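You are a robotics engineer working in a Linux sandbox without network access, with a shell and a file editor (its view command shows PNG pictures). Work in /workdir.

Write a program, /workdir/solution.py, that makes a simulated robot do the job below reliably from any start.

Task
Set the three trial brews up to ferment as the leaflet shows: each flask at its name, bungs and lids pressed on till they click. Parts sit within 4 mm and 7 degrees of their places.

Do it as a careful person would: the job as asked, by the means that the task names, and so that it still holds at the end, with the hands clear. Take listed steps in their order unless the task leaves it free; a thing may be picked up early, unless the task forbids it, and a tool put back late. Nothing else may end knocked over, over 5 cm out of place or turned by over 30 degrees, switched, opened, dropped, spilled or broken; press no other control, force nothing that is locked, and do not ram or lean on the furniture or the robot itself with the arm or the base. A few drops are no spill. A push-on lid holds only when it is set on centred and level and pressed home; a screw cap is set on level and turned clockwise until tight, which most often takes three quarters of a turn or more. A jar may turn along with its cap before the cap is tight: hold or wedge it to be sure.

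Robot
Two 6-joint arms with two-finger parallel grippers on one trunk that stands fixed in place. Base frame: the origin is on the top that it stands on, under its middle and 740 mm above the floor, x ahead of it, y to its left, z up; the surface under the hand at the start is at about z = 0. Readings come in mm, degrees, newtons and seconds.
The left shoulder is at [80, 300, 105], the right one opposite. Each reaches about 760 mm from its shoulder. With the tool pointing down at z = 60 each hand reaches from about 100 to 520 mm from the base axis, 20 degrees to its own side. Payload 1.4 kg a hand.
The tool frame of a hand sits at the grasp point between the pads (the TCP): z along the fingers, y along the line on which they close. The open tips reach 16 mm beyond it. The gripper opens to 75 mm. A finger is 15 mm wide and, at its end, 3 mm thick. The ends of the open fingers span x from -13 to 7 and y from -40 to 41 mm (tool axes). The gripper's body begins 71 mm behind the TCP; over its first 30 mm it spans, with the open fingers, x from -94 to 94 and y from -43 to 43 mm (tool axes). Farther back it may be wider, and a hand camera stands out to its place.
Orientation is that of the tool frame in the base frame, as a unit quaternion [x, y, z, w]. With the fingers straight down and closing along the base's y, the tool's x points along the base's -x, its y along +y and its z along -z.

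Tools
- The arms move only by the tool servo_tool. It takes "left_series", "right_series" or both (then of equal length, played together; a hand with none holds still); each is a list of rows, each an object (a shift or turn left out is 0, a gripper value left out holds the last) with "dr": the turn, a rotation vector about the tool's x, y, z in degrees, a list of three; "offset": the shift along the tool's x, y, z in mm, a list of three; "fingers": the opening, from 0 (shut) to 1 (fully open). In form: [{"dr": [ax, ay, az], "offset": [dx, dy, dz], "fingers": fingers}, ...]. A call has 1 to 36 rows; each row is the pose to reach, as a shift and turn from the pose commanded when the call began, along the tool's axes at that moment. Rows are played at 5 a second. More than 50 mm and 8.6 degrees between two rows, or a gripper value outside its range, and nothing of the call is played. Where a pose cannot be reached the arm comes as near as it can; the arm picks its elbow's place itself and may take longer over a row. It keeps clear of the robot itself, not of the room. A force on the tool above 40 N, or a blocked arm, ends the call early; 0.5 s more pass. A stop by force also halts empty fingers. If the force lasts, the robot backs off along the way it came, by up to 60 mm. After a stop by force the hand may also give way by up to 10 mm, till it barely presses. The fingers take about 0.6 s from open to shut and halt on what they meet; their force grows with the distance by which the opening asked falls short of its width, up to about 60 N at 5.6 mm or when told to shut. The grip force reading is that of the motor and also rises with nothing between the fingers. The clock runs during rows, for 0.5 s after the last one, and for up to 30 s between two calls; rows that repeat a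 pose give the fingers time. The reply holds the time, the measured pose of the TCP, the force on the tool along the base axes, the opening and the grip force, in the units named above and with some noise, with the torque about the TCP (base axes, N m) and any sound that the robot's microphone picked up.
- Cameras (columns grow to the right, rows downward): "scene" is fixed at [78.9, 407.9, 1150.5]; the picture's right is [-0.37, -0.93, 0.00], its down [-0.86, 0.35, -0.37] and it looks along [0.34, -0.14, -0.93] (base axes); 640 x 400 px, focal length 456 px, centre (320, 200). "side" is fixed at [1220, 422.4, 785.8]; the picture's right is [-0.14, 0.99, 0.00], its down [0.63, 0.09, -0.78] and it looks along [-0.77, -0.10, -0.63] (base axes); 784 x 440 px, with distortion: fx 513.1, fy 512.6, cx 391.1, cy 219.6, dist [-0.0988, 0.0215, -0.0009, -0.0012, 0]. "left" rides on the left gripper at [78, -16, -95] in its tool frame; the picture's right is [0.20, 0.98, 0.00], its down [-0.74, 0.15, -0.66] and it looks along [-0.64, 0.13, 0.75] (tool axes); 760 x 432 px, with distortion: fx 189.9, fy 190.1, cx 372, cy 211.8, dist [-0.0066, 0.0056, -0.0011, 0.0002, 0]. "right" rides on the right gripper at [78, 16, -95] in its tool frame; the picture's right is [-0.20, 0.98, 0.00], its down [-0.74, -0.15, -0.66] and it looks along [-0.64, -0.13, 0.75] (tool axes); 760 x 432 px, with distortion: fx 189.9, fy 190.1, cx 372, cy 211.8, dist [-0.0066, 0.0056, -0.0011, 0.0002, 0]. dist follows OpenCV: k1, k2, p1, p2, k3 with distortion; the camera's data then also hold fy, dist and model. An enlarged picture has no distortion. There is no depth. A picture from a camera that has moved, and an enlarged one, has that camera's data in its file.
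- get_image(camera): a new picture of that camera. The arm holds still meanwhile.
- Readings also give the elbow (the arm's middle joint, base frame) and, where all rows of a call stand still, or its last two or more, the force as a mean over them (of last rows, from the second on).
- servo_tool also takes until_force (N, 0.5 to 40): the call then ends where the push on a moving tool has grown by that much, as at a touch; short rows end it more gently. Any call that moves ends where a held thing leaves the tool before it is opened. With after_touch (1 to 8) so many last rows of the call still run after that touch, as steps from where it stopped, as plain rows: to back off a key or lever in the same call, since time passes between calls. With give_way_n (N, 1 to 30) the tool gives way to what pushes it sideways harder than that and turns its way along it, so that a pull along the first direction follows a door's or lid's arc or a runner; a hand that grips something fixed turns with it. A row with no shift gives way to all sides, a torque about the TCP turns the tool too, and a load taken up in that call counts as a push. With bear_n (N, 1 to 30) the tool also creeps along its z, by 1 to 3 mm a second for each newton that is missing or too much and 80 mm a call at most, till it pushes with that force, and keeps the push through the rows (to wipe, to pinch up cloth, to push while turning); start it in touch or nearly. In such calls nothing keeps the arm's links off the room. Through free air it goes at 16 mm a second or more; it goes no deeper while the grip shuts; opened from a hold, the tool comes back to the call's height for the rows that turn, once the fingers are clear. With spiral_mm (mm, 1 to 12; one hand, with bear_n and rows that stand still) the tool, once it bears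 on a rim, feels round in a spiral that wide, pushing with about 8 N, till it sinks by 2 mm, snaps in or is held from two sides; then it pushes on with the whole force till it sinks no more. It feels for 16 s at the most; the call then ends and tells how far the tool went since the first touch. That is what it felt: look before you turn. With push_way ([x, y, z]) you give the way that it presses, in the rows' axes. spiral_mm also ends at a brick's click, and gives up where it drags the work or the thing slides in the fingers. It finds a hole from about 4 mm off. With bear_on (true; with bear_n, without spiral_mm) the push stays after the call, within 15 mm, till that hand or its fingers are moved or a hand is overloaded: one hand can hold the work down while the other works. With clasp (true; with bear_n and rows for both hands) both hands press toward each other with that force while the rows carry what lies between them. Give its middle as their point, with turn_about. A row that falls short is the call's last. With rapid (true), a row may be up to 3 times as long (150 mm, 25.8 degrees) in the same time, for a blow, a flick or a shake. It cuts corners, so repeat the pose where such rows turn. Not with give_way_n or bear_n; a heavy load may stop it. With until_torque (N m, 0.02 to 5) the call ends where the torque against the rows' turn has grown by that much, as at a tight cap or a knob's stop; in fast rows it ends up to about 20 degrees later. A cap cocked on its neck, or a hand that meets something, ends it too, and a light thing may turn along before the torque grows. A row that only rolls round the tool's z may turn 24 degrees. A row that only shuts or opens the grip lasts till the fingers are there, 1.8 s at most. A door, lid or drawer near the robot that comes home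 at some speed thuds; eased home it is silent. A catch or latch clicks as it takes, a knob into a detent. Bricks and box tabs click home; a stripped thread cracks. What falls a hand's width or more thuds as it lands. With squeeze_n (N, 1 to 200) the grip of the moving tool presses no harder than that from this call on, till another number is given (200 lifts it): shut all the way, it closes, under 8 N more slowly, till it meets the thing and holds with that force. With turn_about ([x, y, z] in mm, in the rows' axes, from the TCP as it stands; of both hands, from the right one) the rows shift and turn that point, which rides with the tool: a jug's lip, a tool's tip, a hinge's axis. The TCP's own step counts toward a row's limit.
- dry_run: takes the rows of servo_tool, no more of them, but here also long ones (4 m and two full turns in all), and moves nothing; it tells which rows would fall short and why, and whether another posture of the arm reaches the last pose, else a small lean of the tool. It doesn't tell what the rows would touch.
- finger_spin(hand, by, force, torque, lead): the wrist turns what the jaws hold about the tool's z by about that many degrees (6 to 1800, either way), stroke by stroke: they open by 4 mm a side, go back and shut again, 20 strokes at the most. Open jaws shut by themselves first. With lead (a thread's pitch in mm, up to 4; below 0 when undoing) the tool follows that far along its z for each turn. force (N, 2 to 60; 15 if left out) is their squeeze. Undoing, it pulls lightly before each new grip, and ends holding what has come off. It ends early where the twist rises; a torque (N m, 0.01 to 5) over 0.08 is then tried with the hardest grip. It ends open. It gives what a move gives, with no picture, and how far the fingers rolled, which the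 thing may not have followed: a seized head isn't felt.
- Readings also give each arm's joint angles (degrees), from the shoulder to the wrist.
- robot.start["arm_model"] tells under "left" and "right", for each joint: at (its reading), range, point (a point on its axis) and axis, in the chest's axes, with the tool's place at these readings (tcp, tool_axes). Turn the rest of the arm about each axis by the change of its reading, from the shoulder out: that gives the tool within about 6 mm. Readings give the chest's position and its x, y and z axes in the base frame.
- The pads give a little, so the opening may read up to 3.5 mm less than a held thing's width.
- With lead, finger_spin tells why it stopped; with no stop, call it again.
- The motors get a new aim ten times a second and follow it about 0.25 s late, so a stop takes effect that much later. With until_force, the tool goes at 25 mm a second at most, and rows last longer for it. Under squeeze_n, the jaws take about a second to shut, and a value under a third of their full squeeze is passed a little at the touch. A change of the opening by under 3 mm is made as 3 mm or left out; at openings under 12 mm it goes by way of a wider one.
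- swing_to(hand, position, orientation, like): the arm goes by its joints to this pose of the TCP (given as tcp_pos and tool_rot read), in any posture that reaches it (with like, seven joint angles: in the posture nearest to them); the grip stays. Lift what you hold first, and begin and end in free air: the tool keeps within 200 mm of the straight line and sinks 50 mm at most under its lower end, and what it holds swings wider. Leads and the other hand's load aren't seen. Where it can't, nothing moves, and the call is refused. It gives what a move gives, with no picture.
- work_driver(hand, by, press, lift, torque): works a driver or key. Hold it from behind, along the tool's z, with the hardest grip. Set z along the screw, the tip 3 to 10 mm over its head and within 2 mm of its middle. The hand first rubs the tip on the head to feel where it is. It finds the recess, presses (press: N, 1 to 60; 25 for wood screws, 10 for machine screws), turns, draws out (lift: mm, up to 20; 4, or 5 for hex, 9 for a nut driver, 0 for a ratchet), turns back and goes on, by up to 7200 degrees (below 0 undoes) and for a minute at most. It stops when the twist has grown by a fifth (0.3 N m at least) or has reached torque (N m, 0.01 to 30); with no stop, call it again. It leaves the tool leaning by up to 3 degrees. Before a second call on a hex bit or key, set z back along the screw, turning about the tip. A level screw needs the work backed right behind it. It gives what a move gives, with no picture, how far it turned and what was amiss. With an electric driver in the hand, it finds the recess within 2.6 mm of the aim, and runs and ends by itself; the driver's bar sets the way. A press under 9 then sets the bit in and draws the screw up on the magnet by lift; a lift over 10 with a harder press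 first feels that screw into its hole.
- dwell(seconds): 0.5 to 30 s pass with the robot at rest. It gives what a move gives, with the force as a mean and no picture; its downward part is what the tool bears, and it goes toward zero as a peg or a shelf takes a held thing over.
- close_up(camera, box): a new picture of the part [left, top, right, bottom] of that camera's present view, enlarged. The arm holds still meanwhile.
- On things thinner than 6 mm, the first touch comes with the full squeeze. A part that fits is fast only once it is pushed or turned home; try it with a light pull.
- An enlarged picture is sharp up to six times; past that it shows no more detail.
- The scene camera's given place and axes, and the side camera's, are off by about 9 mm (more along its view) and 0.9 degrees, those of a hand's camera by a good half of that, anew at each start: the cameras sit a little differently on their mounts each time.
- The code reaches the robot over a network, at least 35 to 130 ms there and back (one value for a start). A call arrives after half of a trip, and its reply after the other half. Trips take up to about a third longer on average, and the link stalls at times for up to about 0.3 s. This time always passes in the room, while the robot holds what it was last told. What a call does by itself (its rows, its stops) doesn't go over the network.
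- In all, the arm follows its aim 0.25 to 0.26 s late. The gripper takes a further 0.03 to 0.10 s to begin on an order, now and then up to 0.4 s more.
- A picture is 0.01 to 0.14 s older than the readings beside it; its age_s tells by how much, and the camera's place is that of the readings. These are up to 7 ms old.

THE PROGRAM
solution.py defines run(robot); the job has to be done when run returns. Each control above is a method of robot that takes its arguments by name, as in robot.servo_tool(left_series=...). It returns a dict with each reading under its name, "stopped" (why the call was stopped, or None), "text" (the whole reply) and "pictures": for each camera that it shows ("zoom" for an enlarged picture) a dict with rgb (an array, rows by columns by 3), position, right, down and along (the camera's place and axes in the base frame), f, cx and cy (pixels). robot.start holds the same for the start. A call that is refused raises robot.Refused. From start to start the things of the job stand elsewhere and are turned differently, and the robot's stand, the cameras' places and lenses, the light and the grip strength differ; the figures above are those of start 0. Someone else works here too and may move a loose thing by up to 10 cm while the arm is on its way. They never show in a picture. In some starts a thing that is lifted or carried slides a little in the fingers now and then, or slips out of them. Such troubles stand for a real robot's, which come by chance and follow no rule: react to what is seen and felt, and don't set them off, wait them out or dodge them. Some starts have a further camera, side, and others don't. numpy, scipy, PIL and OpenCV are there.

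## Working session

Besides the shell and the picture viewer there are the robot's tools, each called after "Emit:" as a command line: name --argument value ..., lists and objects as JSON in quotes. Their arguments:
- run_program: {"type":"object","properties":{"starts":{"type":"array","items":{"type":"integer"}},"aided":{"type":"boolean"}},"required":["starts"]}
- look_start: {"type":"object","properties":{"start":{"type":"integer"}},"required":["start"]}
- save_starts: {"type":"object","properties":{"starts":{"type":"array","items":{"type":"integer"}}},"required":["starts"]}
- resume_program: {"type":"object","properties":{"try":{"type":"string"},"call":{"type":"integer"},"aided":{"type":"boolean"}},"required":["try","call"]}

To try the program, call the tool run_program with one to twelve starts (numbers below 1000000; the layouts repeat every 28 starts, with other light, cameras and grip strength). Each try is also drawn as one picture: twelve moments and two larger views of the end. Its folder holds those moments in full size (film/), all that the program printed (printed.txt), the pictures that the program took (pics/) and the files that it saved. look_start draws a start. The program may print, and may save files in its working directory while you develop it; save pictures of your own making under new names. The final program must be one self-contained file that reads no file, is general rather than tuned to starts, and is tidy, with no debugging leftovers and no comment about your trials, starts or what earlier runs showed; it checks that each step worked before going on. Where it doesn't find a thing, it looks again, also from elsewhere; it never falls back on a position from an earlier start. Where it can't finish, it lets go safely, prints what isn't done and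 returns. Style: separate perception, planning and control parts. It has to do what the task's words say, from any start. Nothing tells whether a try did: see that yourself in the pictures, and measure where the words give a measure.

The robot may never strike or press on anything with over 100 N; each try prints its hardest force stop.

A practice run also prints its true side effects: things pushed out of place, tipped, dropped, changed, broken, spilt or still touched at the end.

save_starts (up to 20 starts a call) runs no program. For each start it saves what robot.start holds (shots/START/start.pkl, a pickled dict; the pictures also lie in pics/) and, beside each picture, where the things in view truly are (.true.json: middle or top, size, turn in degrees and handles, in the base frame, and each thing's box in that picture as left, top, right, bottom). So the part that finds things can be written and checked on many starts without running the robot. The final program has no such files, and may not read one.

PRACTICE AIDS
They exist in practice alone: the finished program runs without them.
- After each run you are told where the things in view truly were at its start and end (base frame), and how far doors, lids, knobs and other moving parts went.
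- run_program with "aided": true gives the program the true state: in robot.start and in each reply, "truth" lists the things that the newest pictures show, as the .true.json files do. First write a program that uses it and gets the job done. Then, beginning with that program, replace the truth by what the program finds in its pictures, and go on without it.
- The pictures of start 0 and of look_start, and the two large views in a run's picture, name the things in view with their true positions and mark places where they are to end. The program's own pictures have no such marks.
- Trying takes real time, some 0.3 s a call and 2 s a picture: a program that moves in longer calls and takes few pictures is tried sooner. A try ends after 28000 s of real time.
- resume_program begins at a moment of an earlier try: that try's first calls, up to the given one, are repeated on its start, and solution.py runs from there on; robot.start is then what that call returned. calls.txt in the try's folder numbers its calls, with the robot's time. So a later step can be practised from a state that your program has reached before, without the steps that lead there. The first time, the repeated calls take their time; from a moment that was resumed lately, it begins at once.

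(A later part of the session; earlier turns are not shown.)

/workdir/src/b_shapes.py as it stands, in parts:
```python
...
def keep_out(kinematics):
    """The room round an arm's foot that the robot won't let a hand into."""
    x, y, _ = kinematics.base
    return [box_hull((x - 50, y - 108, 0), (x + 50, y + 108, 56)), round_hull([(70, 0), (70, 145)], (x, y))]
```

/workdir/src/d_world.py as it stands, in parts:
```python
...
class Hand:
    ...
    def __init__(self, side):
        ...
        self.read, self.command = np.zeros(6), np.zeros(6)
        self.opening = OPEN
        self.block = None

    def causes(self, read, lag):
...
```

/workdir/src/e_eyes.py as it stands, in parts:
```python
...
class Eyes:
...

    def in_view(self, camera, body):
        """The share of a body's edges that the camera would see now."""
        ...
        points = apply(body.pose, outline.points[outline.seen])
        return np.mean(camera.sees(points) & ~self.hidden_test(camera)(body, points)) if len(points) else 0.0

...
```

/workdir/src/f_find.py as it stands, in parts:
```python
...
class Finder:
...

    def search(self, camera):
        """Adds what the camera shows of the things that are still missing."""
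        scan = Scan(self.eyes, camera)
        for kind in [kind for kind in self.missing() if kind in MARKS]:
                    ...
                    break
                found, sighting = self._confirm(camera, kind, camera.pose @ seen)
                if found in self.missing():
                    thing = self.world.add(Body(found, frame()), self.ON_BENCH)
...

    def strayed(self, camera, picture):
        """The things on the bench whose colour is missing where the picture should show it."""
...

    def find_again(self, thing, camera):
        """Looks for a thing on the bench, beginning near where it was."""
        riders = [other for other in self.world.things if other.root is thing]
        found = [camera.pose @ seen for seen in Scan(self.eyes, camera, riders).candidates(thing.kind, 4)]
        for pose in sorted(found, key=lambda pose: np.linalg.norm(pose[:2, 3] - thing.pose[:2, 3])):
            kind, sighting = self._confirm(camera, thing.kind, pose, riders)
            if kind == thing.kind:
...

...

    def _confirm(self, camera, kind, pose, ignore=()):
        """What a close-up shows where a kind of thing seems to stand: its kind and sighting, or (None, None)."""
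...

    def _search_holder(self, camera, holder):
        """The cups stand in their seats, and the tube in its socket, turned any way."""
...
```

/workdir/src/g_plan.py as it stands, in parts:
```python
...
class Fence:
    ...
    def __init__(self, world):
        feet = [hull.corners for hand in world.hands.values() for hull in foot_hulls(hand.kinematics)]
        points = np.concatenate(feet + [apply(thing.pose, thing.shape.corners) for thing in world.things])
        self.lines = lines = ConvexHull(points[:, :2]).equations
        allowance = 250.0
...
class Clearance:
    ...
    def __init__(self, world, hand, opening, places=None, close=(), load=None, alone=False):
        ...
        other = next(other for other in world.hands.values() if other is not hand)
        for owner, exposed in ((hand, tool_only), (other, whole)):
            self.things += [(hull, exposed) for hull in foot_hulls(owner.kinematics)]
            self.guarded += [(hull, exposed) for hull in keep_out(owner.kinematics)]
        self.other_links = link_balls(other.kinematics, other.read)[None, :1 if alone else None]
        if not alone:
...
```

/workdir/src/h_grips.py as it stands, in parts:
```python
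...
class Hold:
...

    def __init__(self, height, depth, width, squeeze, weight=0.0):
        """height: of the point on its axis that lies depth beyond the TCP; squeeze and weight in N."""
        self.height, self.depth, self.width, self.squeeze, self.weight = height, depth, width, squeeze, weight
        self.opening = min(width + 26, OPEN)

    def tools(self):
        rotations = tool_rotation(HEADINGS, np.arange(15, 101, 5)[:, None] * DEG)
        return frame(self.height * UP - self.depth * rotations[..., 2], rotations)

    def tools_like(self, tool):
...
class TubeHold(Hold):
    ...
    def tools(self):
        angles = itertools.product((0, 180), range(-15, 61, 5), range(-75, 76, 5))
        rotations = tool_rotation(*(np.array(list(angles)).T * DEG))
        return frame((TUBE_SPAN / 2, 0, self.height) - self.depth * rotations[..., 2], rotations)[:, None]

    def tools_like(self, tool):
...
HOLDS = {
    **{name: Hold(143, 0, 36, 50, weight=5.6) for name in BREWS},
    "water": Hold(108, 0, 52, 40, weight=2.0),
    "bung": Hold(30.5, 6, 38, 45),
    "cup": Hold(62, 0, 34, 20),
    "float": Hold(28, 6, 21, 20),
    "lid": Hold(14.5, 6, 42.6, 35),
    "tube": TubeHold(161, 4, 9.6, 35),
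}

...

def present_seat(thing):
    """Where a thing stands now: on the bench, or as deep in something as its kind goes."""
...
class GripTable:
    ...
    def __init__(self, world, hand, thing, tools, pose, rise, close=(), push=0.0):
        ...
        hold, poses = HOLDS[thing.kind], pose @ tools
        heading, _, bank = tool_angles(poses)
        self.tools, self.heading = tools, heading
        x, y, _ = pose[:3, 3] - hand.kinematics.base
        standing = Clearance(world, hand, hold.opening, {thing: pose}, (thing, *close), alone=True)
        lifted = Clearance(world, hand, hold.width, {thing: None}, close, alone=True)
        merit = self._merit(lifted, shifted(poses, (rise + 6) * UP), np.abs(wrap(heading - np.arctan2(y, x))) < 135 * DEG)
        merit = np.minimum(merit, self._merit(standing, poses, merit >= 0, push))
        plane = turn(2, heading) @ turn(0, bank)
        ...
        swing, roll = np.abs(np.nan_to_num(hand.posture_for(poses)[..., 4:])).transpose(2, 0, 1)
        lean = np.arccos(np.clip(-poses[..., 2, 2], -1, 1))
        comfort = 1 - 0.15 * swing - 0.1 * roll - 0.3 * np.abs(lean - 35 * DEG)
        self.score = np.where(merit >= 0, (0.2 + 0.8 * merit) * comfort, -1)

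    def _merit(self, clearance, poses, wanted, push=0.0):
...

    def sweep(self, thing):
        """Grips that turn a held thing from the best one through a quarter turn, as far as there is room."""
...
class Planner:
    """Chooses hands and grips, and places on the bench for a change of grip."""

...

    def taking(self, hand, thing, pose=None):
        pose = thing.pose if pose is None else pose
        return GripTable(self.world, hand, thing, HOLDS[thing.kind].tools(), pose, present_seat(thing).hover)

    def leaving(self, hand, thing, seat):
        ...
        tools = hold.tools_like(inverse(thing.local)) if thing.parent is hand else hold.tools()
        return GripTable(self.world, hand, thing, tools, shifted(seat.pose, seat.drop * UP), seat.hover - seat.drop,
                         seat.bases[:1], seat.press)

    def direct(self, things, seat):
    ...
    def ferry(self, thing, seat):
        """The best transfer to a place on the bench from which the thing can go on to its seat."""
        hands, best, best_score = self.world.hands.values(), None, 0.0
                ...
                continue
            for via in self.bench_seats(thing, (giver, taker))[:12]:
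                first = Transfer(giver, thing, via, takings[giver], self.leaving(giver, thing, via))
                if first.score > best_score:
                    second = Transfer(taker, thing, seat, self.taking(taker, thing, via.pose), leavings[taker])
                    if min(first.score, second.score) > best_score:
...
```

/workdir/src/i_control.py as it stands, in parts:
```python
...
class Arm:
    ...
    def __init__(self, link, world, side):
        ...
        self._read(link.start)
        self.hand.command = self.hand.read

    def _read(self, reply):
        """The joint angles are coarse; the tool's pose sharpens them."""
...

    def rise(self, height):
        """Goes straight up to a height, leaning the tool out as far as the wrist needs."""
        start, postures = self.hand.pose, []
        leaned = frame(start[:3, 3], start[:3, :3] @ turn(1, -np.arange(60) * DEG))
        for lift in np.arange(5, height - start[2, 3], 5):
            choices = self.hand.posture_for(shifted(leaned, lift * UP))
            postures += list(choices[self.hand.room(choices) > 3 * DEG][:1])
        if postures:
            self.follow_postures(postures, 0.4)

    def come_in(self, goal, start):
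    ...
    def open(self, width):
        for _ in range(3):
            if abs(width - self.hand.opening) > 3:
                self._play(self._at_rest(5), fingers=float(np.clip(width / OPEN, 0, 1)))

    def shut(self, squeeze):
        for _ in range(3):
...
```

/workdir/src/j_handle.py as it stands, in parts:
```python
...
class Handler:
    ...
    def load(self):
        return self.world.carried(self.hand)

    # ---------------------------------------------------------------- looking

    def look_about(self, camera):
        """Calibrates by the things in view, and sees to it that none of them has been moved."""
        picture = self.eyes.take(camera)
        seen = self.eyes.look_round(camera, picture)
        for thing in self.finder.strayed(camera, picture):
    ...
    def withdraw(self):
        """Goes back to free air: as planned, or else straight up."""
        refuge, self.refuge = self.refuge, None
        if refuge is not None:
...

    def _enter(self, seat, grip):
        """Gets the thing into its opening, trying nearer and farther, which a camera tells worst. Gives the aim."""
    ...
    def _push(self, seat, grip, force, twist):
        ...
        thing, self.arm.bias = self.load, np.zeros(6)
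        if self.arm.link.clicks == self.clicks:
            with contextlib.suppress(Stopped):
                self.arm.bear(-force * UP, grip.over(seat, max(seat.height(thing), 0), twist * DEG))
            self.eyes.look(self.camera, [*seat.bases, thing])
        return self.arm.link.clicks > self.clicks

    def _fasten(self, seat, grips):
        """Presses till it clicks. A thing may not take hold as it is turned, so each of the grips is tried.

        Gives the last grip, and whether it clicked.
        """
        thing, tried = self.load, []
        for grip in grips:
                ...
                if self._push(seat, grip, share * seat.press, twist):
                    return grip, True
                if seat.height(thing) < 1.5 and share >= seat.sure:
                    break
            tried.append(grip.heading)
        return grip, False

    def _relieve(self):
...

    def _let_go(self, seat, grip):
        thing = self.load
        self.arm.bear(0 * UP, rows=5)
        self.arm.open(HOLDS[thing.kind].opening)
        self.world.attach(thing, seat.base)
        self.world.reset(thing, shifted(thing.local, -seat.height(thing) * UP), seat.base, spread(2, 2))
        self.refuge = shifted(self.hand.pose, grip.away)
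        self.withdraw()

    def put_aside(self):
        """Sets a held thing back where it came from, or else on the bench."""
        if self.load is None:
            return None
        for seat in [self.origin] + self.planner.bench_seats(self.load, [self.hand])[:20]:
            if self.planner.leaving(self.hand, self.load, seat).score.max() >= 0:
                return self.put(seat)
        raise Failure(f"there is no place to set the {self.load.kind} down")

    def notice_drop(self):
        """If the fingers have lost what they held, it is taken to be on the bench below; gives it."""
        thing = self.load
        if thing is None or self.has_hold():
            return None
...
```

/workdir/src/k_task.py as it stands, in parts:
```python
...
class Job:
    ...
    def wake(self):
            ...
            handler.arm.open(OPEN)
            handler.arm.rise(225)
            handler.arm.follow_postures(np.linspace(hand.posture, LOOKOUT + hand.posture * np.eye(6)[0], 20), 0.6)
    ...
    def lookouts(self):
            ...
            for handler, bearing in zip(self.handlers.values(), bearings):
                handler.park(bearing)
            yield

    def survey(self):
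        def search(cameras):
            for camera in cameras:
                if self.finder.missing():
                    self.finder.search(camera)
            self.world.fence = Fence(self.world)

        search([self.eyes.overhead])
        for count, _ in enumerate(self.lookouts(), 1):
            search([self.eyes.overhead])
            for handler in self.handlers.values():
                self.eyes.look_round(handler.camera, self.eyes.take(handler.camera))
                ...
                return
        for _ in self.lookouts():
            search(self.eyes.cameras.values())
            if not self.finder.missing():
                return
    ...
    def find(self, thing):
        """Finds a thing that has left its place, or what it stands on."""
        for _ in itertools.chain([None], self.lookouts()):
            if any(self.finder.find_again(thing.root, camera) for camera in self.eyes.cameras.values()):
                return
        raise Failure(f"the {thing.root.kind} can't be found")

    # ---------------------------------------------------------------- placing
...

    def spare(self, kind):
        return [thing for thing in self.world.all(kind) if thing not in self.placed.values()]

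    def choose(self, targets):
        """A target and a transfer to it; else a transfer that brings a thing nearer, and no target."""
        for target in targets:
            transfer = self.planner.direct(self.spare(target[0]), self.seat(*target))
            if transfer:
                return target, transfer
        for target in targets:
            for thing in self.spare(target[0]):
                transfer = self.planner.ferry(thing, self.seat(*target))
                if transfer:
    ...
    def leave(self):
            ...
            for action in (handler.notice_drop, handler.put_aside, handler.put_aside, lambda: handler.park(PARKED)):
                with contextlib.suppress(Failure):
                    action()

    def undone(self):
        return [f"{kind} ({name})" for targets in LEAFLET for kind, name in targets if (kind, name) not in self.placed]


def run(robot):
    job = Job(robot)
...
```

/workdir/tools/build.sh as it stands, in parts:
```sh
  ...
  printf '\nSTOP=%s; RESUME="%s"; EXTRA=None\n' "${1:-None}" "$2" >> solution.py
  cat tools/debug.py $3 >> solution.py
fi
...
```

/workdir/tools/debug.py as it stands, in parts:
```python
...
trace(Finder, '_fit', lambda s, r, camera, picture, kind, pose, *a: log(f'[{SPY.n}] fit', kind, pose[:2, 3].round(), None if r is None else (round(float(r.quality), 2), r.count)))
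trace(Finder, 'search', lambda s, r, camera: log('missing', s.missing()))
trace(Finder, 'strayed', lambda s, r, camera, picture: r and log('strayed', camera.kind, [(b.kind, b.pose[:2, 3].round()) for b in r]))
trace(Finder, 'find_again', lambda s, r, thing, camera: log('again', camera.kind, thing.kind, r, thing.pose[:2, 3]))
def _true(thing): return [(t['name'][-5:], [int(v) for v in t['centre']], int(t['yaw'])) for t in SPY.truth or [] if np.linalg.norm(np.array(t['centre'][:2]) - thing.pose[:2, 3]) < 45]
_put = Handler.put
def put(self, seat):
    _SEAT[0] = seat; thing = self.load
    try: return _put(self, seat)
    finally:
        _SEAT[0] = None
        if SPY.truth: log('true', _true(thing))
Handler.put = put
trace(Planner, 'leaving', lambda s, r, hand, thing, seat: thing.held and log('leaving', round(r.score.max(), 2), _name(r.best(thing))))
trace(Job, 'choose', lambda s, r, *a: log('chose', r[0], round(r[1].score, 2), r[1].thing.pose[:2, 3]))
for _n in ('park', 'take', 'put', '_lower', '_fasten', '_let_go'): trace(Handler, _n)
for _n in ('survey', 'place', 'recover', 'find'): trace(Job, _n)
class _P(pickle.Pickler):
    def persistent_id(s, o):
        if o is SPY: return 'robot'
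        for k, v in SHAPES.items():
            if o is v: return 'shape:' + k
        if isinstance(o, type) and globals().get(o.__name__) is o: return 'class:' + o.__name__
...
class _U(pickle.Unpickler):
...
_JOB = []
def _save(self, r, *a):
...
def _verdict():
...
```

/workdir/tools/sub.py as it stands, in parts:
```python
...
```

```bash
cd /workdir && cat > /tmp/ed.py <<'EOF'
exec(open('tools/sub.py').read())
sub('src/b_shapes.py','''    """The room round an arm's foot that the robot won't let a hand into."""
    x, y, _ = kinematics.base
    return [box_hull((x - 50, y - 108, 0), (x + 50, y + 108, 56)), round_hull([(70, 0), (70, 145)], (x, y))]''',
'''    """The room round an arm's foot that the robot won't let a hand's camera or the middle of a finger into."""
    x, y, _ = kinematics.base
    return [box_hull((x - 48, y - 114, 0), (x + 48, y + 114, 54)), round_hull([(69, 0), (69, 114)], (x, y))]''')
sub('src/g_plan.py','''        points = np.concatenate(feet + [apply(thing.pose, thing.shape.corners) for thing in world.things])
''','''        things = [apply(thing.pose, thing.shape.corners) for thing in world.things]
        points = np.vstack(feet + things + [hand.home for hand in world.hands.values()])
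''')
sub('src/g_plan.py','''        for owner, exposed in ((hand, tool_only), (other, whole)):
            self.things += [(hull, exposed) for hull in foot_hulls(owner.kinematics)]
            self.guarded += [(hull, exposed) for hull in keep_out(owner.kinematics)]
''','''        kept_out = whole.copy()
        kept_out[:len(points)] = False
        kept_out[:len(fingers)] = (fingers[:, 0] > -26) & (np.abs(fingers[:, 2] + 33) < 34)
        for owner, exposed in ((hand, tool_only), (other, whole)):
            self.things += [(hull, exposed) for hull in foot_hulls(owner.kinematics)]
            self.guarded += [(hull, exposed & kept_out) for hull in keep_out(owner.kinematics)]
''')
sub('src/d_world.py','''        self.opening = OPEN
        self.block = None
''','''        self.opening, self.home = OPEN, self.kinematics.base          # home: where the tool was at the start
        self.block = None
''')
sub('src/i_control.py','''        self.hand.command = self.hand.read

    def _read''','''        self.hand.command, self.hand.home = self.hand.read, self.hand.pose[:3, 3]

    def _read''')
sub('src/i_control.py','''    def rise(self, height):
        """Goes straight up to a height, leaning the tool out as far as the wrist needs."""
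        start, postures = self.hand.pose, []
        leaned = frame(start[:3, 3], start[:3, :3] @ turn(1, -np.arange(60) * DEG))
        for lift in np.arange(5, height - start[2, 3], 5):
            choices = self.hand.posture_for(shifted(leaned, lift * UP))
            postures += list(choices[self.hand.room(choices) > 3 * DEG][:1])
        if postures:
            self.follow_postures(postures, 0.4)
''','''    def back_off(self, shift, pace):
        """Goes straight by a shift, leaning the tool no more than the joints need."""
        start, postures = self.hand.pose, []
        leaned = frame(start[:3, 3], start[:3, :3] @ turn(1, np.array(sorted(range(-60, 61), key=abs)) * DEG))
        room = self.hand.room(self.hand.posture)
        for distance in np.linspace(0, np.linalg.norm(shift), 30)[1:]:
            choices = self.hand.posture_for(shifted(leaned, distance * unit(shift)))
            postures += list(choices[self.hand.room(choices) > min(room + 0.03 * DEG * distance, 2 * DEG)][:1])
        if not postures:
            raise Failure("the arm can't back off")
        self.follow_postures(postures, pace)
''')
sub('src/i_control.py','''            if abs(width - self.hand.opening) > 3:
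                self._play(self._at_rest(5), fingers=float(np.clip(width / OPEN, 0, 1)))
''','''            if abs(width - self.hand.opening) > 3:
                with contextlib.suppress(Stopped):
                    self._play(self._at_rest(5), fingers=float(np.clip(width / OPEN, 0, 1)))
''')
sub('src/k_task.py','handler.arm.rise(225)','handler.arm.back_off(max(225 - hand.home[2], 10) * UP, 0.4)')
sub('src/h_grips.py','''    def __init__(self, height, depth, width, squeeze, weight=0.0):
        """height: of the point on its axis that lies depth beyond the TCP; squeeze and weight in N."""
        self.height, self.depth, self.width, self.squeeze, self.weight = height, depth, width, squeeze, weight
        self.opening = min(width + 26, OPEN)

    def tools(self):
        rotations = tool_rotation(HEADINGS, np.arange(15, 101, 5)[:, None] * DEG)
        return frame(self.height * UP - self.depth * rotations[..., 2], rotations)
''','''    def __init__(self, point, depths, pitches, width, squeeze, weight=0.0):
        """point: the place on the thing that is gripped; depths: how far it may lie beyond the TCP, the best
        first; pitches: the least and the most lean of the tool in degrees; squeeze and weight: in N."""
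        self.point, self.depths, self.pitches = np.array(point), depths, range(pitches[0], pitches[1] + 1, 5)
        self.width, self.opening, self.squeeze, self.weight = width, min(width + 26, OPEN), squeeze, weight

    def tools(self):
        rotations = tool_rotation(HEADINGS, np.array(self.pitches)[:, None] * DEG)
        return np.concatenate([frame(self.point - depth * rotations[..., 2], rotations) for depth in self.depths])

    def shallowness(self, tools):
        return np.maximum(np.linalg.norm(tools[..., :3, 3] - self.point, axis=-1) - self.depths[0], 0)
''')
sub('src/h_grips.py','''        angles = itertools.product((0, 180), range(-15, 61, 5), range(-75, 76, 5))
        rotations = tool_rotation(*(np.array(list(angles)).T * DEG))
        return frame((TUBE_SPAN / 2, 0, self.height) - self.depth * rotations[..., 2], rotations)[:, None]
''','''        angles = itertools.product((0, 180), self.pitches, range(-75, 76, 5))
        rotations = tool_rotation(*(np.array(list(angles)).T * DEG))
        return frame(self.point - self.depths[0] * rotations[..., 2], rotations)[:, None]
''')
sub('src/h_grips.py','''    **{name: Hold(143, 0, 36, 50, weight=5.6) for name in BREWS},
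    "water": Hold(108, 0, 52, 40, weight=2.0),
    "bung": Hold(30.5, 6, 38, 45),
    "cup": Hold(62, 0, 34, 20),
    "float": Hold(28, 6, 21, 20),
    "lid": Hold(14.5, 6, 42.6, 35),
    "tube": TubeHold(161, 4, 9.6, 35),
''','''    **{name: Hold(143 * UP, (0, 5, 10), (15, 100), 36, 50, weight=5.6) for name in BREWS},
    "water": Hold(108 * UP, (0, 6), (15, 100), 52, 40, weight=2.0),
    "bung": Hold(30.5 * UP, (6,), (-40, 75), 38, 45),
    "cup": Hold(62 * UP, (0,), (15, 100), 34, 20),
    "float": Hold(28 * UP, (6,), (-40, 75), 21, 20),
    "lid": Hold(14.5 * UP, (6,), (-40, 75), 42.6, 35),
    "tube": TubeHold((TUBE_SPAN / 2, 0, 161), (4,), (-15, 60), 9.6, 35),
''')
sub('src/h_grips.py','''def present_seat(thing):''','''def holder_seat(holder):
    """From up here a thing can be taken with the hand leaning farther, which makes the arm reach farther."""
    return Seat(holder, (-40, 0, 32), play=10, leeway=2)


def present_seat(thing):''')
sub('src/h_grips.py','''        heading, _, bank = tool_angles(poses)
        self.tools, self.heading = tools, heading
''','''        heading, pitch, bank = tool_angles(poses)
        self.tools, self.heading, self.pitch = tools, heading, pitch
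''')
sub('src/h_grips.py','''        merit = self._merit(lifted, shifted(poses, (rise + 6) * UP), np.abs(wrap(heading - np.arctan2(y, x))) < 135 * DEG)
''','''        facing = np.abs(wrap(heading - np.arctan2(y, x))) < 135 * DEG
        merit = self._merit(lifted, shifted(poses, (rise + 6) * UP), facing)
''')
sub('src/h_grips.py','''        lean = np.arccos(np.clip(-poses[..., 2, 2], -1, 1))
        comfort = 1 - 0.15 * swing - 0.1 * roll - 0.3 * np.abs(lean - 35 * DEG)
        self.score = np.where(merit >= 0, (0.2 + 0.8 * merit) * comfort, -1)
''','''        lean = np.copysign(np.arccos(np.clip(-poses[..., 2, 2], -1, 1)), pitch)
        strain = 0.17 * swing + 0.11 * roll + 0.35 * np.abs(lean - 35 * DEG) + 0.07 * hold.shallowness(tools)
        self.score = np.where(merit >= 0, (0.2 + 0.8 * merit) * np.exp(-strain), -1)
''')
sub('src/h_grips.py','''    def sweep(self, thing):''','''    def nearest(self, thing, tool):
        """The grip of the first row that is most like a pose of the tool."""
        column = np.abs(wrap(self.heading[0] - tool_angles(tool)[0])).argmin()
        return self.best(thing, steps=column - self.score[0].argmax())

    def sweep(self, thing):''')
sub('src/h_grips.py','''        return GripTable(self.world, hand, thing, tools, shifted(seat.pose, seat.drop * UP), seat.hover - seat.drop,
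                         seat.bases[:1], seat.press)
''','''        table = GripTable(self.world, hand, thing, tools, shifted(seat.pose, seat.drop * UP), seat.hover - seat.drop,
                          seat.bases[:1], seat.press)
        if seat.mouth and thing.kind != "tube" and not thing.held:
            table.score[table.pitch < 12 * DEG] = -1          # the thing would hide its opening from the camera
        return table
''')
sub('src/h_grips.py','''            for via in self.bench_seats(thing, (giver, taker))[:12]:
''','''            raised = [holder_seat(self.world.one("holder"))] * (thing.kind in ("float", "lid") and not thing.parent)
            for via in self.bench_seats(thing, (giver, taker))[:12] + raised:
''')
sub('src/h_grips.py','''"""The best transfer to a place on the bench from which the thing can go on to its seat."""''','''"""The best transfer to a resting place from which the thing can go on to its seat."""''')
sub('src/h_grips.py','''"""Chooses hands and grips, and places on the bench for a change of grip."""''','''"""Chooses hands and grips, and resting places for a change of grip."""''')
EOF
python3 /tmp/ed.py; sed -i 's/W.fence=Fence(W)/W.fence=Fence(W); np.seterr(all="ignore")/' tools/t22.py; python3 tools/t22.py 3 9 14 18 19 26 27 2>&1 | cut -c1-220
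```

```text
 3 wa:115/40 gi:25/75 pl:74/85 ci:100/50 bu:118/35 bu:118/35 bu:114/35 cu:93/35 cu:114/40 fl:95/35 fl:FR18/50>87/45 li:106/35 li:93/40 tu:100/20/h-0b-35 5
 9 wa:107/50 gi:77/85 pl:73/85 ci:98/50 bu:118/35 bu:116/35 bu:106/40 cu:94/35 cu:94/50 fl:79/40 fl:57/50 li:104/40 li:NONE tu:95/35/h-0b-25 9
14 wa:103/55 gi:NONE pl:94/55 ci:119/35 bu:118/35 bu:115/35 bu:108/40 cu:92/35 cu:111/45 fl:96/40 fl:68/45 li:103/35 li:28/45 tu:102/20/h-0b-30 3
18 wa:99/60 gi:70/90 pl:89/65 ci:110/45 bu:110/35 bu:119/35 bu:108/35 cu:80/30 cu:84/60 fl:36/35 fl:F42/-15>109/45 li:71/40 li:F64/-25>76/45 tu:86/35/h-0b-30 4
19 wa:110/45 gi:96/65 pl:78/80 ci:91/50 bu:119/35 bu:112/35 bu:95/35 cu:114/40 cu:111/45 fl:93/45 fl:F51/-30>111/45 li:102/35 li:F74/-10>88/40 tu:99/20/h-0b-35 4
26 wa:116/35 gi:74/90 pl:82/75 ci:100/50 bu:99/35 bu:98/25 bu:110/40 cu:102/35 cu:104/45 fl:94/40 fl:F69/-15>82/50 li:110/35 li:F34/-15>73/45 tu:102/20/h-0b-30 6
27 wa:100/60 gi:58/90 pl:NONE ci:76/70 bu:105/30 bu:101/35 bu:F67/-0>95/50 cu:75/40 cu:71/55 fl:104/45 fl:F100/25>83/60 li:66/45 li:NONE tu:98/35/h-0b-20 12
```

```bash
cd /workdir && cat > tools/t56.py <<'EOF'
exec(open('/workdir/tools/t51.py').read().split("for n,kind in")[0])
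def rng(T):
    m=T.score.max(1); return [(int(round(np.degrees(T.pitch[i,0]))),round(float(m[i]),2)) for i in np.flatnonzero(m>=0)][-6:]
for n in (9,27):
    W=setup(n,'lid'); P=Planner(W); lid=W.all('lid')[0]; cup=W.all('cup')[0]; via=holder_seat(W.one('holder'))
    for hand in W.hands.values():
        print(n,hand.side,'leave',rng(P.leaving(hand,lid,lid_seat(cup)))[:2],'via leave',rng(P.leaving(hand,lid,via))[-2:],'via take',rng(P.taking(hand,lid,via.pose))[-2:])
for n,v in ((14,'ginger'),(27,'plum')):
    W=world(n); P=Planner(W); th=W.one(v)
    for hand in W.hands.values():
        tools=HOLDS[v].tools(); d=th.pose[:2,3]-hand.kinematics.base[:2]
        print(n,hand.side,np.linalg.norm(d),np.degrees(np.arctan2(d[1],d[0])),rng(P.taking(hand,th)),[np.degrees(hand.room(hand.posture_for(shifted(th.pose@tools,z*UP)))).max().round(1) for z in (0,10,36)])
EOF
python3 tools/t56.py
```

```text
9 left leave [(50, 0.91), (55, 0.88)] via leave [(55, 0.83), (60, 0.37)] via take []
9 right leave [] via leave [(55, 0.71), (60, 0.31)] via take []
27 left leave [(55, 0.56), (60, 0.84)] via leave [(55, 0.67), (60, 0.37)] via take []
27 right leave [(75, 0.43)] via leave [(55, 0.73), (60, 0.32)] via take []
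14 left 771.9151507775968 18.270643473808388 [] [np.float64(7.8), np.float64(7.5), np.float64(6.3)]
14 right 1116.3570217452839 48.95891933784663 [] [np.float64(-57.3), np.float64(-57.3), np.float64(-57.3)]
27 left 834.957483947536 -26.841247224950088 [] [np.float64(-57.3), np.float64(-57.3), np.float64(-57.3)]
27 right 777.6593084378275 16.66395924060171 [] [np.float64(5.5), np.float64(5.1), np.float64(3.5)]
```

```bash
cd /workdir && cat > /tmp/ed.py <<'EOF'
exec(open('tools/sub.py').read())
sub('src/h_grips.py','''    def taking(self, hand, thing, pose=None):
        pose = thing.pose if pose is None else pose
        return GripTable(self.world, hand, thing, HOLDS[thing.kind].tools(), pose, present_seat(thing).hover)
''','''    def taking(self, hand, thing, seat=None):
        pose, seat = (thing.pose, present_seat(thing)) if seat is None else (seat.pose, seat)
        return GripTable(self.world, hand, thing, HOLDS[thing.kind].tools(), pose, seat.hover, seat.bases)
''')
sub('src/h_grips.py','self.taking(taker, thing, via.pose)','self.taking(taker, thing, via)')
sub('src/k_task.py','''    def spare(self, kind):
        return [thing for thing in self.world.all(kind) if thing not in self.placed.values()]
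''','''    def spare(self, kind, name):
        """The things that can fill a target: the one that is in it but not fast, or else those in no target."""
        spare = [thing for thing in self.world.all(kind) if thing not in self.placed.values()]
        return ([thing for thing in spare if thing.parent is self.seat(kind, name).base]
                or [thing for thing in spare if thing.root.kind != "stand"])
''')
sub('src/k_task.py','''        for target in targets:
            transfer = self.planner.direct(self.spare(target[0]), self.seat(*target))
            if transfer:
                return target, transfer
        for target in targets:
            for thing in self.spare(target[0]):
''','''        for target in targets:
            transfer = self.planner.direct(self.spare(*target), self.seat(*target))
            if transfer:
                return target, transfer
        for target in targets:
            for thing in self.spare(*target):
''')
s=open('tools/t22.py').read()
s=s[:s.index("if __name__")]+'''if __name__=='__main__':
  for n in map(int,sys.argv[1:]):
    W=world(n); J=Job.__new__(Job); J.world=W; J.planner=Planner(W); J.placed={}; t=time.time(); line=f'{n:2d}'
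    for c in W.all('cup','tube'): W.attach(c,W.one('holder'))
    def tag(T):
        h,p,b=np.degrees(tool_angles(T.grip.tool)); d=HOLDS[T.thing.kind].shallowness(T.grip.tool)
        return f" {T.thing.kind[:2]}:{'R' if T.hand.side=='right' else ''}{T.score*100:.0f}/{p:.0f}"+(f'/d{d:.0f}' if d>1 else '')
    for targets in LEAFLET:
        for _ in range(10):
            todo=[x for x in targets if x not in J.placed]
            if not todo: break
            try: target,T=J.choose(todo)
            except Failure:
                line+=' NONE'+todo[0][0]; th=J.spare(*todo[0])[0]; put(W,th,J.seat(*todo[0])); J.placed[todo[0]]=th; continue
            line+=tag(T)+('' if target else '>>' if T.seat.base else '>'); put(W,T.thing,T.seat)
            if target: J.placed[target]=T.thing
    print(line,round(time.time()-t),flush=True)
'''
open('tools/t22.py','w').write(s)
EOF
python3 /tmp/ed.py; (python3 tools/t22.py $(seq 0 2 27) > /tmp/a.txt 2>&1 & python3 tools/t22.py $(seq 1 2 27) > /tmp/b.txt 2>&1; wait); cat /tmp/a.txt /tmp/b.txt | sort -n | python3 -c "
import sys,re
for l in sys.stdin:
    w=l.split(); print(w[0],[x for x in w[1:-1] if 'NONE' in x or '>' in x or '/d' in x or 'R' in x or not re.search(r':(\d+)',x) or int(re.search(r':(\d+)',x)[1])<40],w[-1])"
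```

```text
0 [] 4
1 ['tu:R54/60'] 5
2 [] 5
3 ['gi:25/75', 'fl:R18/50>>'] 8
4 ['li:29/45'] 5
5 ['fl:25/40', 'li:29/35'] 4
6 ['li:24/35'] 4
7 ['fl:36/45'] 4
8 [] 4
9 ['li:98/35>>'] 10
10 ['li:34/45'] 5
11 ['tu:R92/55'] 5
12 ['gi:18/95/d5'] 5
13 ['fl:89/-0>'] 5
14 ['gi:14/95/d10', 'li:28/45'] 5
15 [] 4
16 ['li:92/10>'] 5
17 ['pl:32/95/d5'] 5
18 ['fl:36/35', 'fl:42/-15>', 'li:64/-25>'] 6
19 ['fl:51/-30>', 'li:74/-10>'] 7
20 ['fl:85/-0>', 'li:25/40'] 6
21 ['li:93/5>'] 6
22 [] 5
23 [] 5
24 [] 6
25 [] 5
26 ['fl:69/-15>', 'li:34/-15>'] 10
27 ['NONEplum', 'bu:67/-0>', 'fl:100/25>>', 'li:46/-25>>'] 12
```

```bash
cd /workdir && cat > tools/t56.py <<'EOF'
exec(open('/workdir/tools/t51.py').read().split("for n,kind in")[0])
W=world(27); P=Planner(W); th=W.one('plum'); hand=W.hands['right']; st=W.one('stand')
for v in ('water','ginger','cider'): put(W,W.one(v),well_seat(st,v))
tools=HOLDS['plum'].tools(); poses=(th.pose@tools).reshape(-1,4,4)
for z in (0,36):
  Q=hand.posture_for(shifted(poses,z*UP)); ok=np.flatnonzero(hand.room(Q)>1*DEG); C=Clearance(W,hand,62,{th:th.pose if z==0 else None},(th,),alone=True)
  print(z,np.c_[np.degrees(np.array(tool_angles(poses[ok])[:2]).T),HOLDS['plum'].shallowness(tools.reshape(-1,4,4)[ok]),np.degrees(hand.room(Q[ok])),C.true_gaps(Q[ok]),C.guarded_gaps(Q[ok])].round(0).tolist())
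print(th.pose[:2,3],np.degrees(yaw_of(th.pose)))
EOF
python3 tools/t56.py
```

```text
0 [[13.0, 100.0, 5.0, 3.0, -33.0, 40.0], [21.0, 100.0, 5.0, 3.0, -37.0, 40.0], [6.0, 95.0, 10.0, 2.0, -26.0, 40.0], [13.0, 95.0, 10.0, 4.0, -29.0, 40.0], [21.0, 95.0, 10.0, 4.0, -33.0, 40.0], [28.0, 95.0, 10.0, 1.0, -41.0, 40.0], [6.0, 100.0, 10.0, 4.0, -26.0, 40.0], [13.0, 100.0, 10.0, 5.0, -30.0, 40.0], [21.0, 100.0, 10.0, 5.0, -34.0, 40.0], [28.0, 100.0, 10.0, 3.0, -41.0, 40.0]]
36 [[6.0, 100.0, 10.0, 1.0, -25.0, 40.0], [13.0, 100.0, 10.0, 4.0, -28.0, 40.0], [21.0, 100.0, 10.0, 3.0, -32.0, 40.0]]
[805. -77.] 171.0
```

```bash
cd /workdir && cat > /tmp/ed.py <<'EOF'
exec(open('tools/sub.py').read())
sub('src/j_handle.py','''        return self.world.carried(self.hand)

''','''        return self.world.carried(self.hand)

    @property
    def clicked(self):
        """Whether there has been a click since the last thing was taken."""
        return self.arm.link.clicks > self.clicks

''')
sub('src/j_handle.py','''        """Goes back to free air: as planned, or else straight up."""
''','''        """Goes back to free air."""
''')
sub('src/j_handle.py','''            except Failure:
                self.arm.glide(shifted(self.hand.pose, np.linalg.norm((refuge - self.hand.pose)[:3, 3]) * UP))
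''','''            except Failure:
                self.arm.back_off((refuge - self.hand.pose)[:3, 3], 0.15)
''')
s=open('src/j_handle.py').read()
a=s.index('    def put(self, seat):'); b=s.index('    def _enter(')
s=s[:a]+'''    def put(self, seat):
        """Sets the held thing on a seat and lets go."""
        thing = self.load
        grips = self.planner.leaving(self.hand, thing, seat)
        if grips.score.max() < 0:
            raise Failure(f"the {thing.kind} can't be set down as it is held")
        grip = grips.best(thing)
        self.approach(lambda: grip.over(seat, seat.hover + 4))
        try:
            aimed = self._enter(seat, grip)
            if seat.press:
                self._fasten(aimed, grips.sweep(thing))
        except Failure:
            if not self.clicked:
                raise
        self._let_go(seat, grips.nearest(thing, self.hand.pose))

    def confirm(self, thing, seat):
        """Draws the hand back, and makes sure that a thing sits on its seat, unless it has dropped out of sight."""
        self.withdraw()
        if not seat.drop:
            self.watch(*seat.bases, thing)
            if not seat.holds(thing) or (seat.press and not self.clicked):
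                raise Failure(f"the {thing.kind} doesn't sit as it should")
            self.world.settle(thing, seat)

'''+s[b:]
s=s.replace('''        if self.arm.link.clicks == self.clicks:
''','''        if not self.clicked:
''').replace('''        return self.arm.link.clicks > self.clicks

    def _fasten''','''        return self.clicked

    def _fasten''')
s=s.replace('''        """Presses till it clicks. A thing may not take hold as it is turned, so each of the grips is tried.

        Gives the last grip, and whether it clicked.
        """
''','''        """Presses till it clicks. A thing may not take hold as it is turned, so each of the grips is tried."""
''').replace('                    return grip, True\n','                    return\n').replace('''            tried.append(grip.heading)
        return grip, False
''','''            tried.append(grip.heading)
''')
a=s.index('    def _let_go('); b=s.index('    def notice_drop(')
s=s[:a]+'''    def _let_go(self, seat, grip):
        thing = self.load
        with contextlib.suppress(Stopped):
            self.arm.bear(0 * UP, rows=5)
        self.arm.open(HOLDS[thing.kind].opening)
        self.world.attach(thing, seat.base)
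        place = seat.local if seat.drop else shifted(thing.local, -seat.height(thing) * UP)
        self.world.reset(thing, place, seat.base, spread(2, 2))
        self.refuge = shifted(self.hand.pose, grip.away)

    def put_aside(self):
        """Sets a held thing back where it came from, or else on the bench."""
        thing = self.load
        if thing is None:
            return None
        for seat in [self.origin] + self.planner.bench_seats(thing, [self.hand])[:20]:
            if self.planner.leaving(self.hand, thing, seat).score.max() >= 0:
                self.put(seat)
                return self.confirm(thing, seat)
        raise Failure(f"there is no place to set the {thing.kind} down")

'''+s[b:].rstrip()+'\n\n\n'
open('src/j_handle.py','w').write(s)
sub('src/k_task.py','''                handler.park(bearing)
            yield
''','''                with contextlib.suppress(Failure):
                    handler.park(bearing)
            yield
''')
sub('src/k_task.py','''        def search(cameras):
            for camera in cameras:
                if self.finder.missing():
                    self.finder.search(camera)
            self.world.fence = Fence(self.world)

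        search([self.eyes.overhead])
        for count, _ in enumerate(self.lookouts(), 1):
            search([self.eyes.overhead])
''','''        """Finds all things: from overhead where they show plainly, and else with any camera and in any part."""
        def search(cameras, least_view):
            for camera in cameras:
                if self.finder.missing():
                    self.finder.search(camera, least_view)
            self.world.fence = Fence(self.world)

        search([self.eyes.overhead], 0.8)
        for count, _ in enumerate(self.lookouts(), 1):
            search([self.eyes.overhead], 0.8 - 0.1 * count)
''')
sub('src/k_task.py','''        for _ in self.lookouts():
            search(self.eyes.cameras.values())
''','''        self.finder.doubt_holder()
        for _ in self.lookouts():
            search(self.eyes.cameras.values(), 0.3)
''')
sub('src/k_task.py','''        """Finds a thing that has left its place, or what it stands on."""
        for _ in itertools.chain([None], self.lookouts()):
            if any(self.finder.find_again(thing.root, camera) for camera in self.eyes.cameras.values()):
                return
        raise Failure(f"the {thing.root.kind} can't be found")
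''','''        """Finds a thing that has left its place, along with what it stands on or by itself."""
        for _ in itertools.chain([None], self.lookouts()):
            for camera in self.eyes.cameras.values():
                if thing.parent and self.finder.find_again(thing.root, camera) and self.eyes.look(camera, [thing]):
                    return
                if self.finder.find_again(thing, camera):
                    return
        raise Failure(f"the {thing.kind} can't be found")
''')
sub('src/k_task.py','''        if target:
            self.check_float(handler, transfer.thing)
            self.placed[target] = transfer.thing
''','''        if target and handler.clicked:
            self.placed[target] = transfer.thing
        handler.confirm(transfer.thing, transfer.seat)
        if target:
            self.check_float(handler, transfer.thing)
            self.placed[target] = transfer.thing
''')
sub('src/k_task.py','''                handler.park(bearing)
                seen = self.eyes.sees_float(self.eyes.overhead, thing.parent)
                if seen:
                    return
                if seen is not None:
                    raise Failure("the float isn't in its cup")
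''','''                with contextlib.suppress(Failure):
                    handler.park(bearing)
                seen = self.eyes.sees_float(self.eyes.overhead, thing.parent)
                if seen:
                    return
                if seen is not None and self.finder.find_again(thing, self.eyes.overhead):
                    raise Failure("the float has fallen beside its cup")
''')
sub('src/f_find.py','''    def search(self, camera):
        """Adds what the camera shows of the things that are still missing."""
''','''    def doubt_holder(self):
        """If what stands in the holder wasn't found, the holder may have been mistaken: it is forgotten."""
        if {"cup", "tube"} & set(self.missing()):
            self.world.things = [thing for thing in self.world.things if thing.root.kind != "holder"]

    def search(self, camera, least_view):
        """Adds those of the missing things of which the camera shows at least some share."""
''')
sub('src/f_find.py','''                found, sighting = self._confirm(camera, kind, camera.pose @ seen)
''','''                found, sighting = self._confirm(camera, kind, camera.pose @ seen, least_view)
''')
sub('src/f_find.py','''        riders = [other for other in self.world.things if other.root is thing]
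''','''        if thing.kind not in MARKS:
            return False
        riders = [other for other in self.world.things if thing in (other, other.root)]
''')
sub('src/f_find.py','''self._confirm(camera, thing.kind, pose, riders)''','''self._confirm(camera, thing.kind, pose, 0.4, riders)''')
s=open('src/f_find.py').read()
a=s.index('    def _confirm('); b=s.index('    def _search_holder(')
s=s[:a]+'''    def _confirm(self, camera, kind, pose, least_view, ignore=()):
        """What a close-up shows where a kind of thing seems to stand: its kind and sighting, or (None, None)."""
        slack = 4 + 0.1 * MARKS[kind].radius
        box = camera.box_round(apply(pose, SHAPES[kind].corners), 3 * slack)
        if (box is None or self._occupied(kind, pose, ignore)
                or self.eyes.in_view(camera, Body(kind, pose), ignore) < least_view):
            return None, None
        picture, sigmas = self.eyes.take(camera, box), spread((slack, slack, 10), (1.2, 1.2, 4))
        if kind in BREWS:
            kind = max(BREWS, key=lambda name: self._suits(camera, picture, Body(name, pose), ignore))
        fits = [self._fit(camera, picture, kind, pose @ upright((0, 0, 0), yaw), sigmas, ignore)
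                for yaw in ((0, np.pi) if MARKS[kind].oblong else (0,))]
        fits = [(kind, sighting) for sighting in fits if sighting and sighting.quality > Eyes.GOOD
                and not self._occupied(kind, camera.pose @ sighting.pose, ignore)]
        return max(fits, key=lambda fit: fit[1].quality, default=(None, None))

'''+s[b:]
a=s.index('    def strayed('); b=s.index('    def find_again(')
s=s[:a]+'''    def _suits(self, camera, picture, thing, ignore=(), least_view=0.0):
        """From 0 to 1, how well the picture shows a thing's colour in its place; 1 if it can't tell."""
        marks, pose = MARKS[thing.kind], thing.pose
        x, y, z = camera.pose[:3, 3] - pose[:3, 3]
        points = apply(pose if marks.oblong else upright(pose[:3, 3], np.arctan2(y, x)), marks.inside)
        shown = camera.sees(points) & ~self.eyes.hidden_test(camera, ignore)(thing, points)
        if shown.mean() <= least_view or marks.radius * picture.focal[0] < 2 * np.linalg.norm((x, y, z)):
            return 1.0
        colours = picture.colours(picture.project(apply(inverse(camera.pose), points[shown]))[None])
        return likeness(colours, marks.material).mean()

    def strayed(self, camera, picture):
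        """The things on the bench whose colour is missing where the picture should show it."""
        return [thing for thing in self.world.things if thing.parent is None and thing.kind in MARKS
                and thing.kind != "leaflet" and self._suits(camera, picture, thing, least_view=0.6) < 0.35]

'''+s[b:]
open('src/f_find.py','w').write(s)
sub('src/e_eyes.py','''    def in_view(self, camera, body):''','''    def in_view(self, camera, body, ignore=()):''')
sub('src/e_eyes.py','''~self.hidden_test(camera)(body, points)) if len(points) else 0.0''','''~self.hidden_test(camera, ignore)(body, points)) if len(points) else 0''')
# debug
sub('tools/debug.py',"trace(Finder, 'search', lambda s, r, camera: log('missing', s.missing()))","trace(Finder, 'search', lambda s, r, *a: log('missing', s.missing()))")
sub('tools/debug.py',"int(t['yaw'])) for t in SPY.truth","int(t['yaw']), t['tilt']) for t in SPY.truth")
sub('tools/debug.py',"for _n in ('park', 'take', 'put', '_lower', '_fasten', '_let_go'): trace(Handler, _n)","for _n in ('park', 'take', 'put', '_lower', '_fasten', '_let_go', 'confirm'): trace(Handler, _n)")
sub('tools/debug.py',"trace(Job, 'survey', _save);",'''_KIND = {'flask stand':'stand','cider flask':'cider','plum wine flask':'plum','ginger beer flask':'ginger','catch jar':'water','airlock cup':'cup','airlock float':'float','bored bung':'bung','airlock lid':'lid','airlock holder':'holder','blow-off tube':'tube','leaflet':'leaflet'}
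def _surveyed(self, r):
    T = SPY.get_image(camera='scene').get('truth') or []; out = []
    for t in T + [t for t in SPY.start.get('truth') or [] if t['name'] not in [u['name'] for u in T]]:
        k = _KIND[t['name']]; B = self.world.all(k)
        if not B: continue
        e = [apply(b.pose, b.shape.middle)[:2] - t['centre'][:2] for b in B]; i = np.argmin(np.linalg.norm(e, axis=1))
        out.append((k, e[i], (np.degrees(yaw_of(B[i].pose)) - t['yaw'] + 90) % 180 - 90))
    if out:
        m = np.median([e for _, e, _ in out], axis=0); print('survey', SPY.n, 'shift', m.round(), [(k, (e - m).round().tolist(), round(y)) for k, e, y in out if np.linalg.norm(e - m) > 12 or k == 'leaflet'])
trace(Job, 'survey', _surveyed); trace(Job, 'survey', _save);''')
sub('tools/debug.py',"    pickle.dump(_MOVES",'''    if _JOB and _JOB[0].placed:
        J = _JOB[0]; print('own', ' '.join(f"{n[:2]} {','.join(f'{v:.1f}' for v in (J.placed[n, n].local[:2, 3] - WELLS[n][:2]))}" for n in VESSELS if (n, n) in J.placed))
    pickle.dump(_MOVES''')
EOF
python3 /tmp/ed.py && tools/build.sh None
```

```text
(no output)
```

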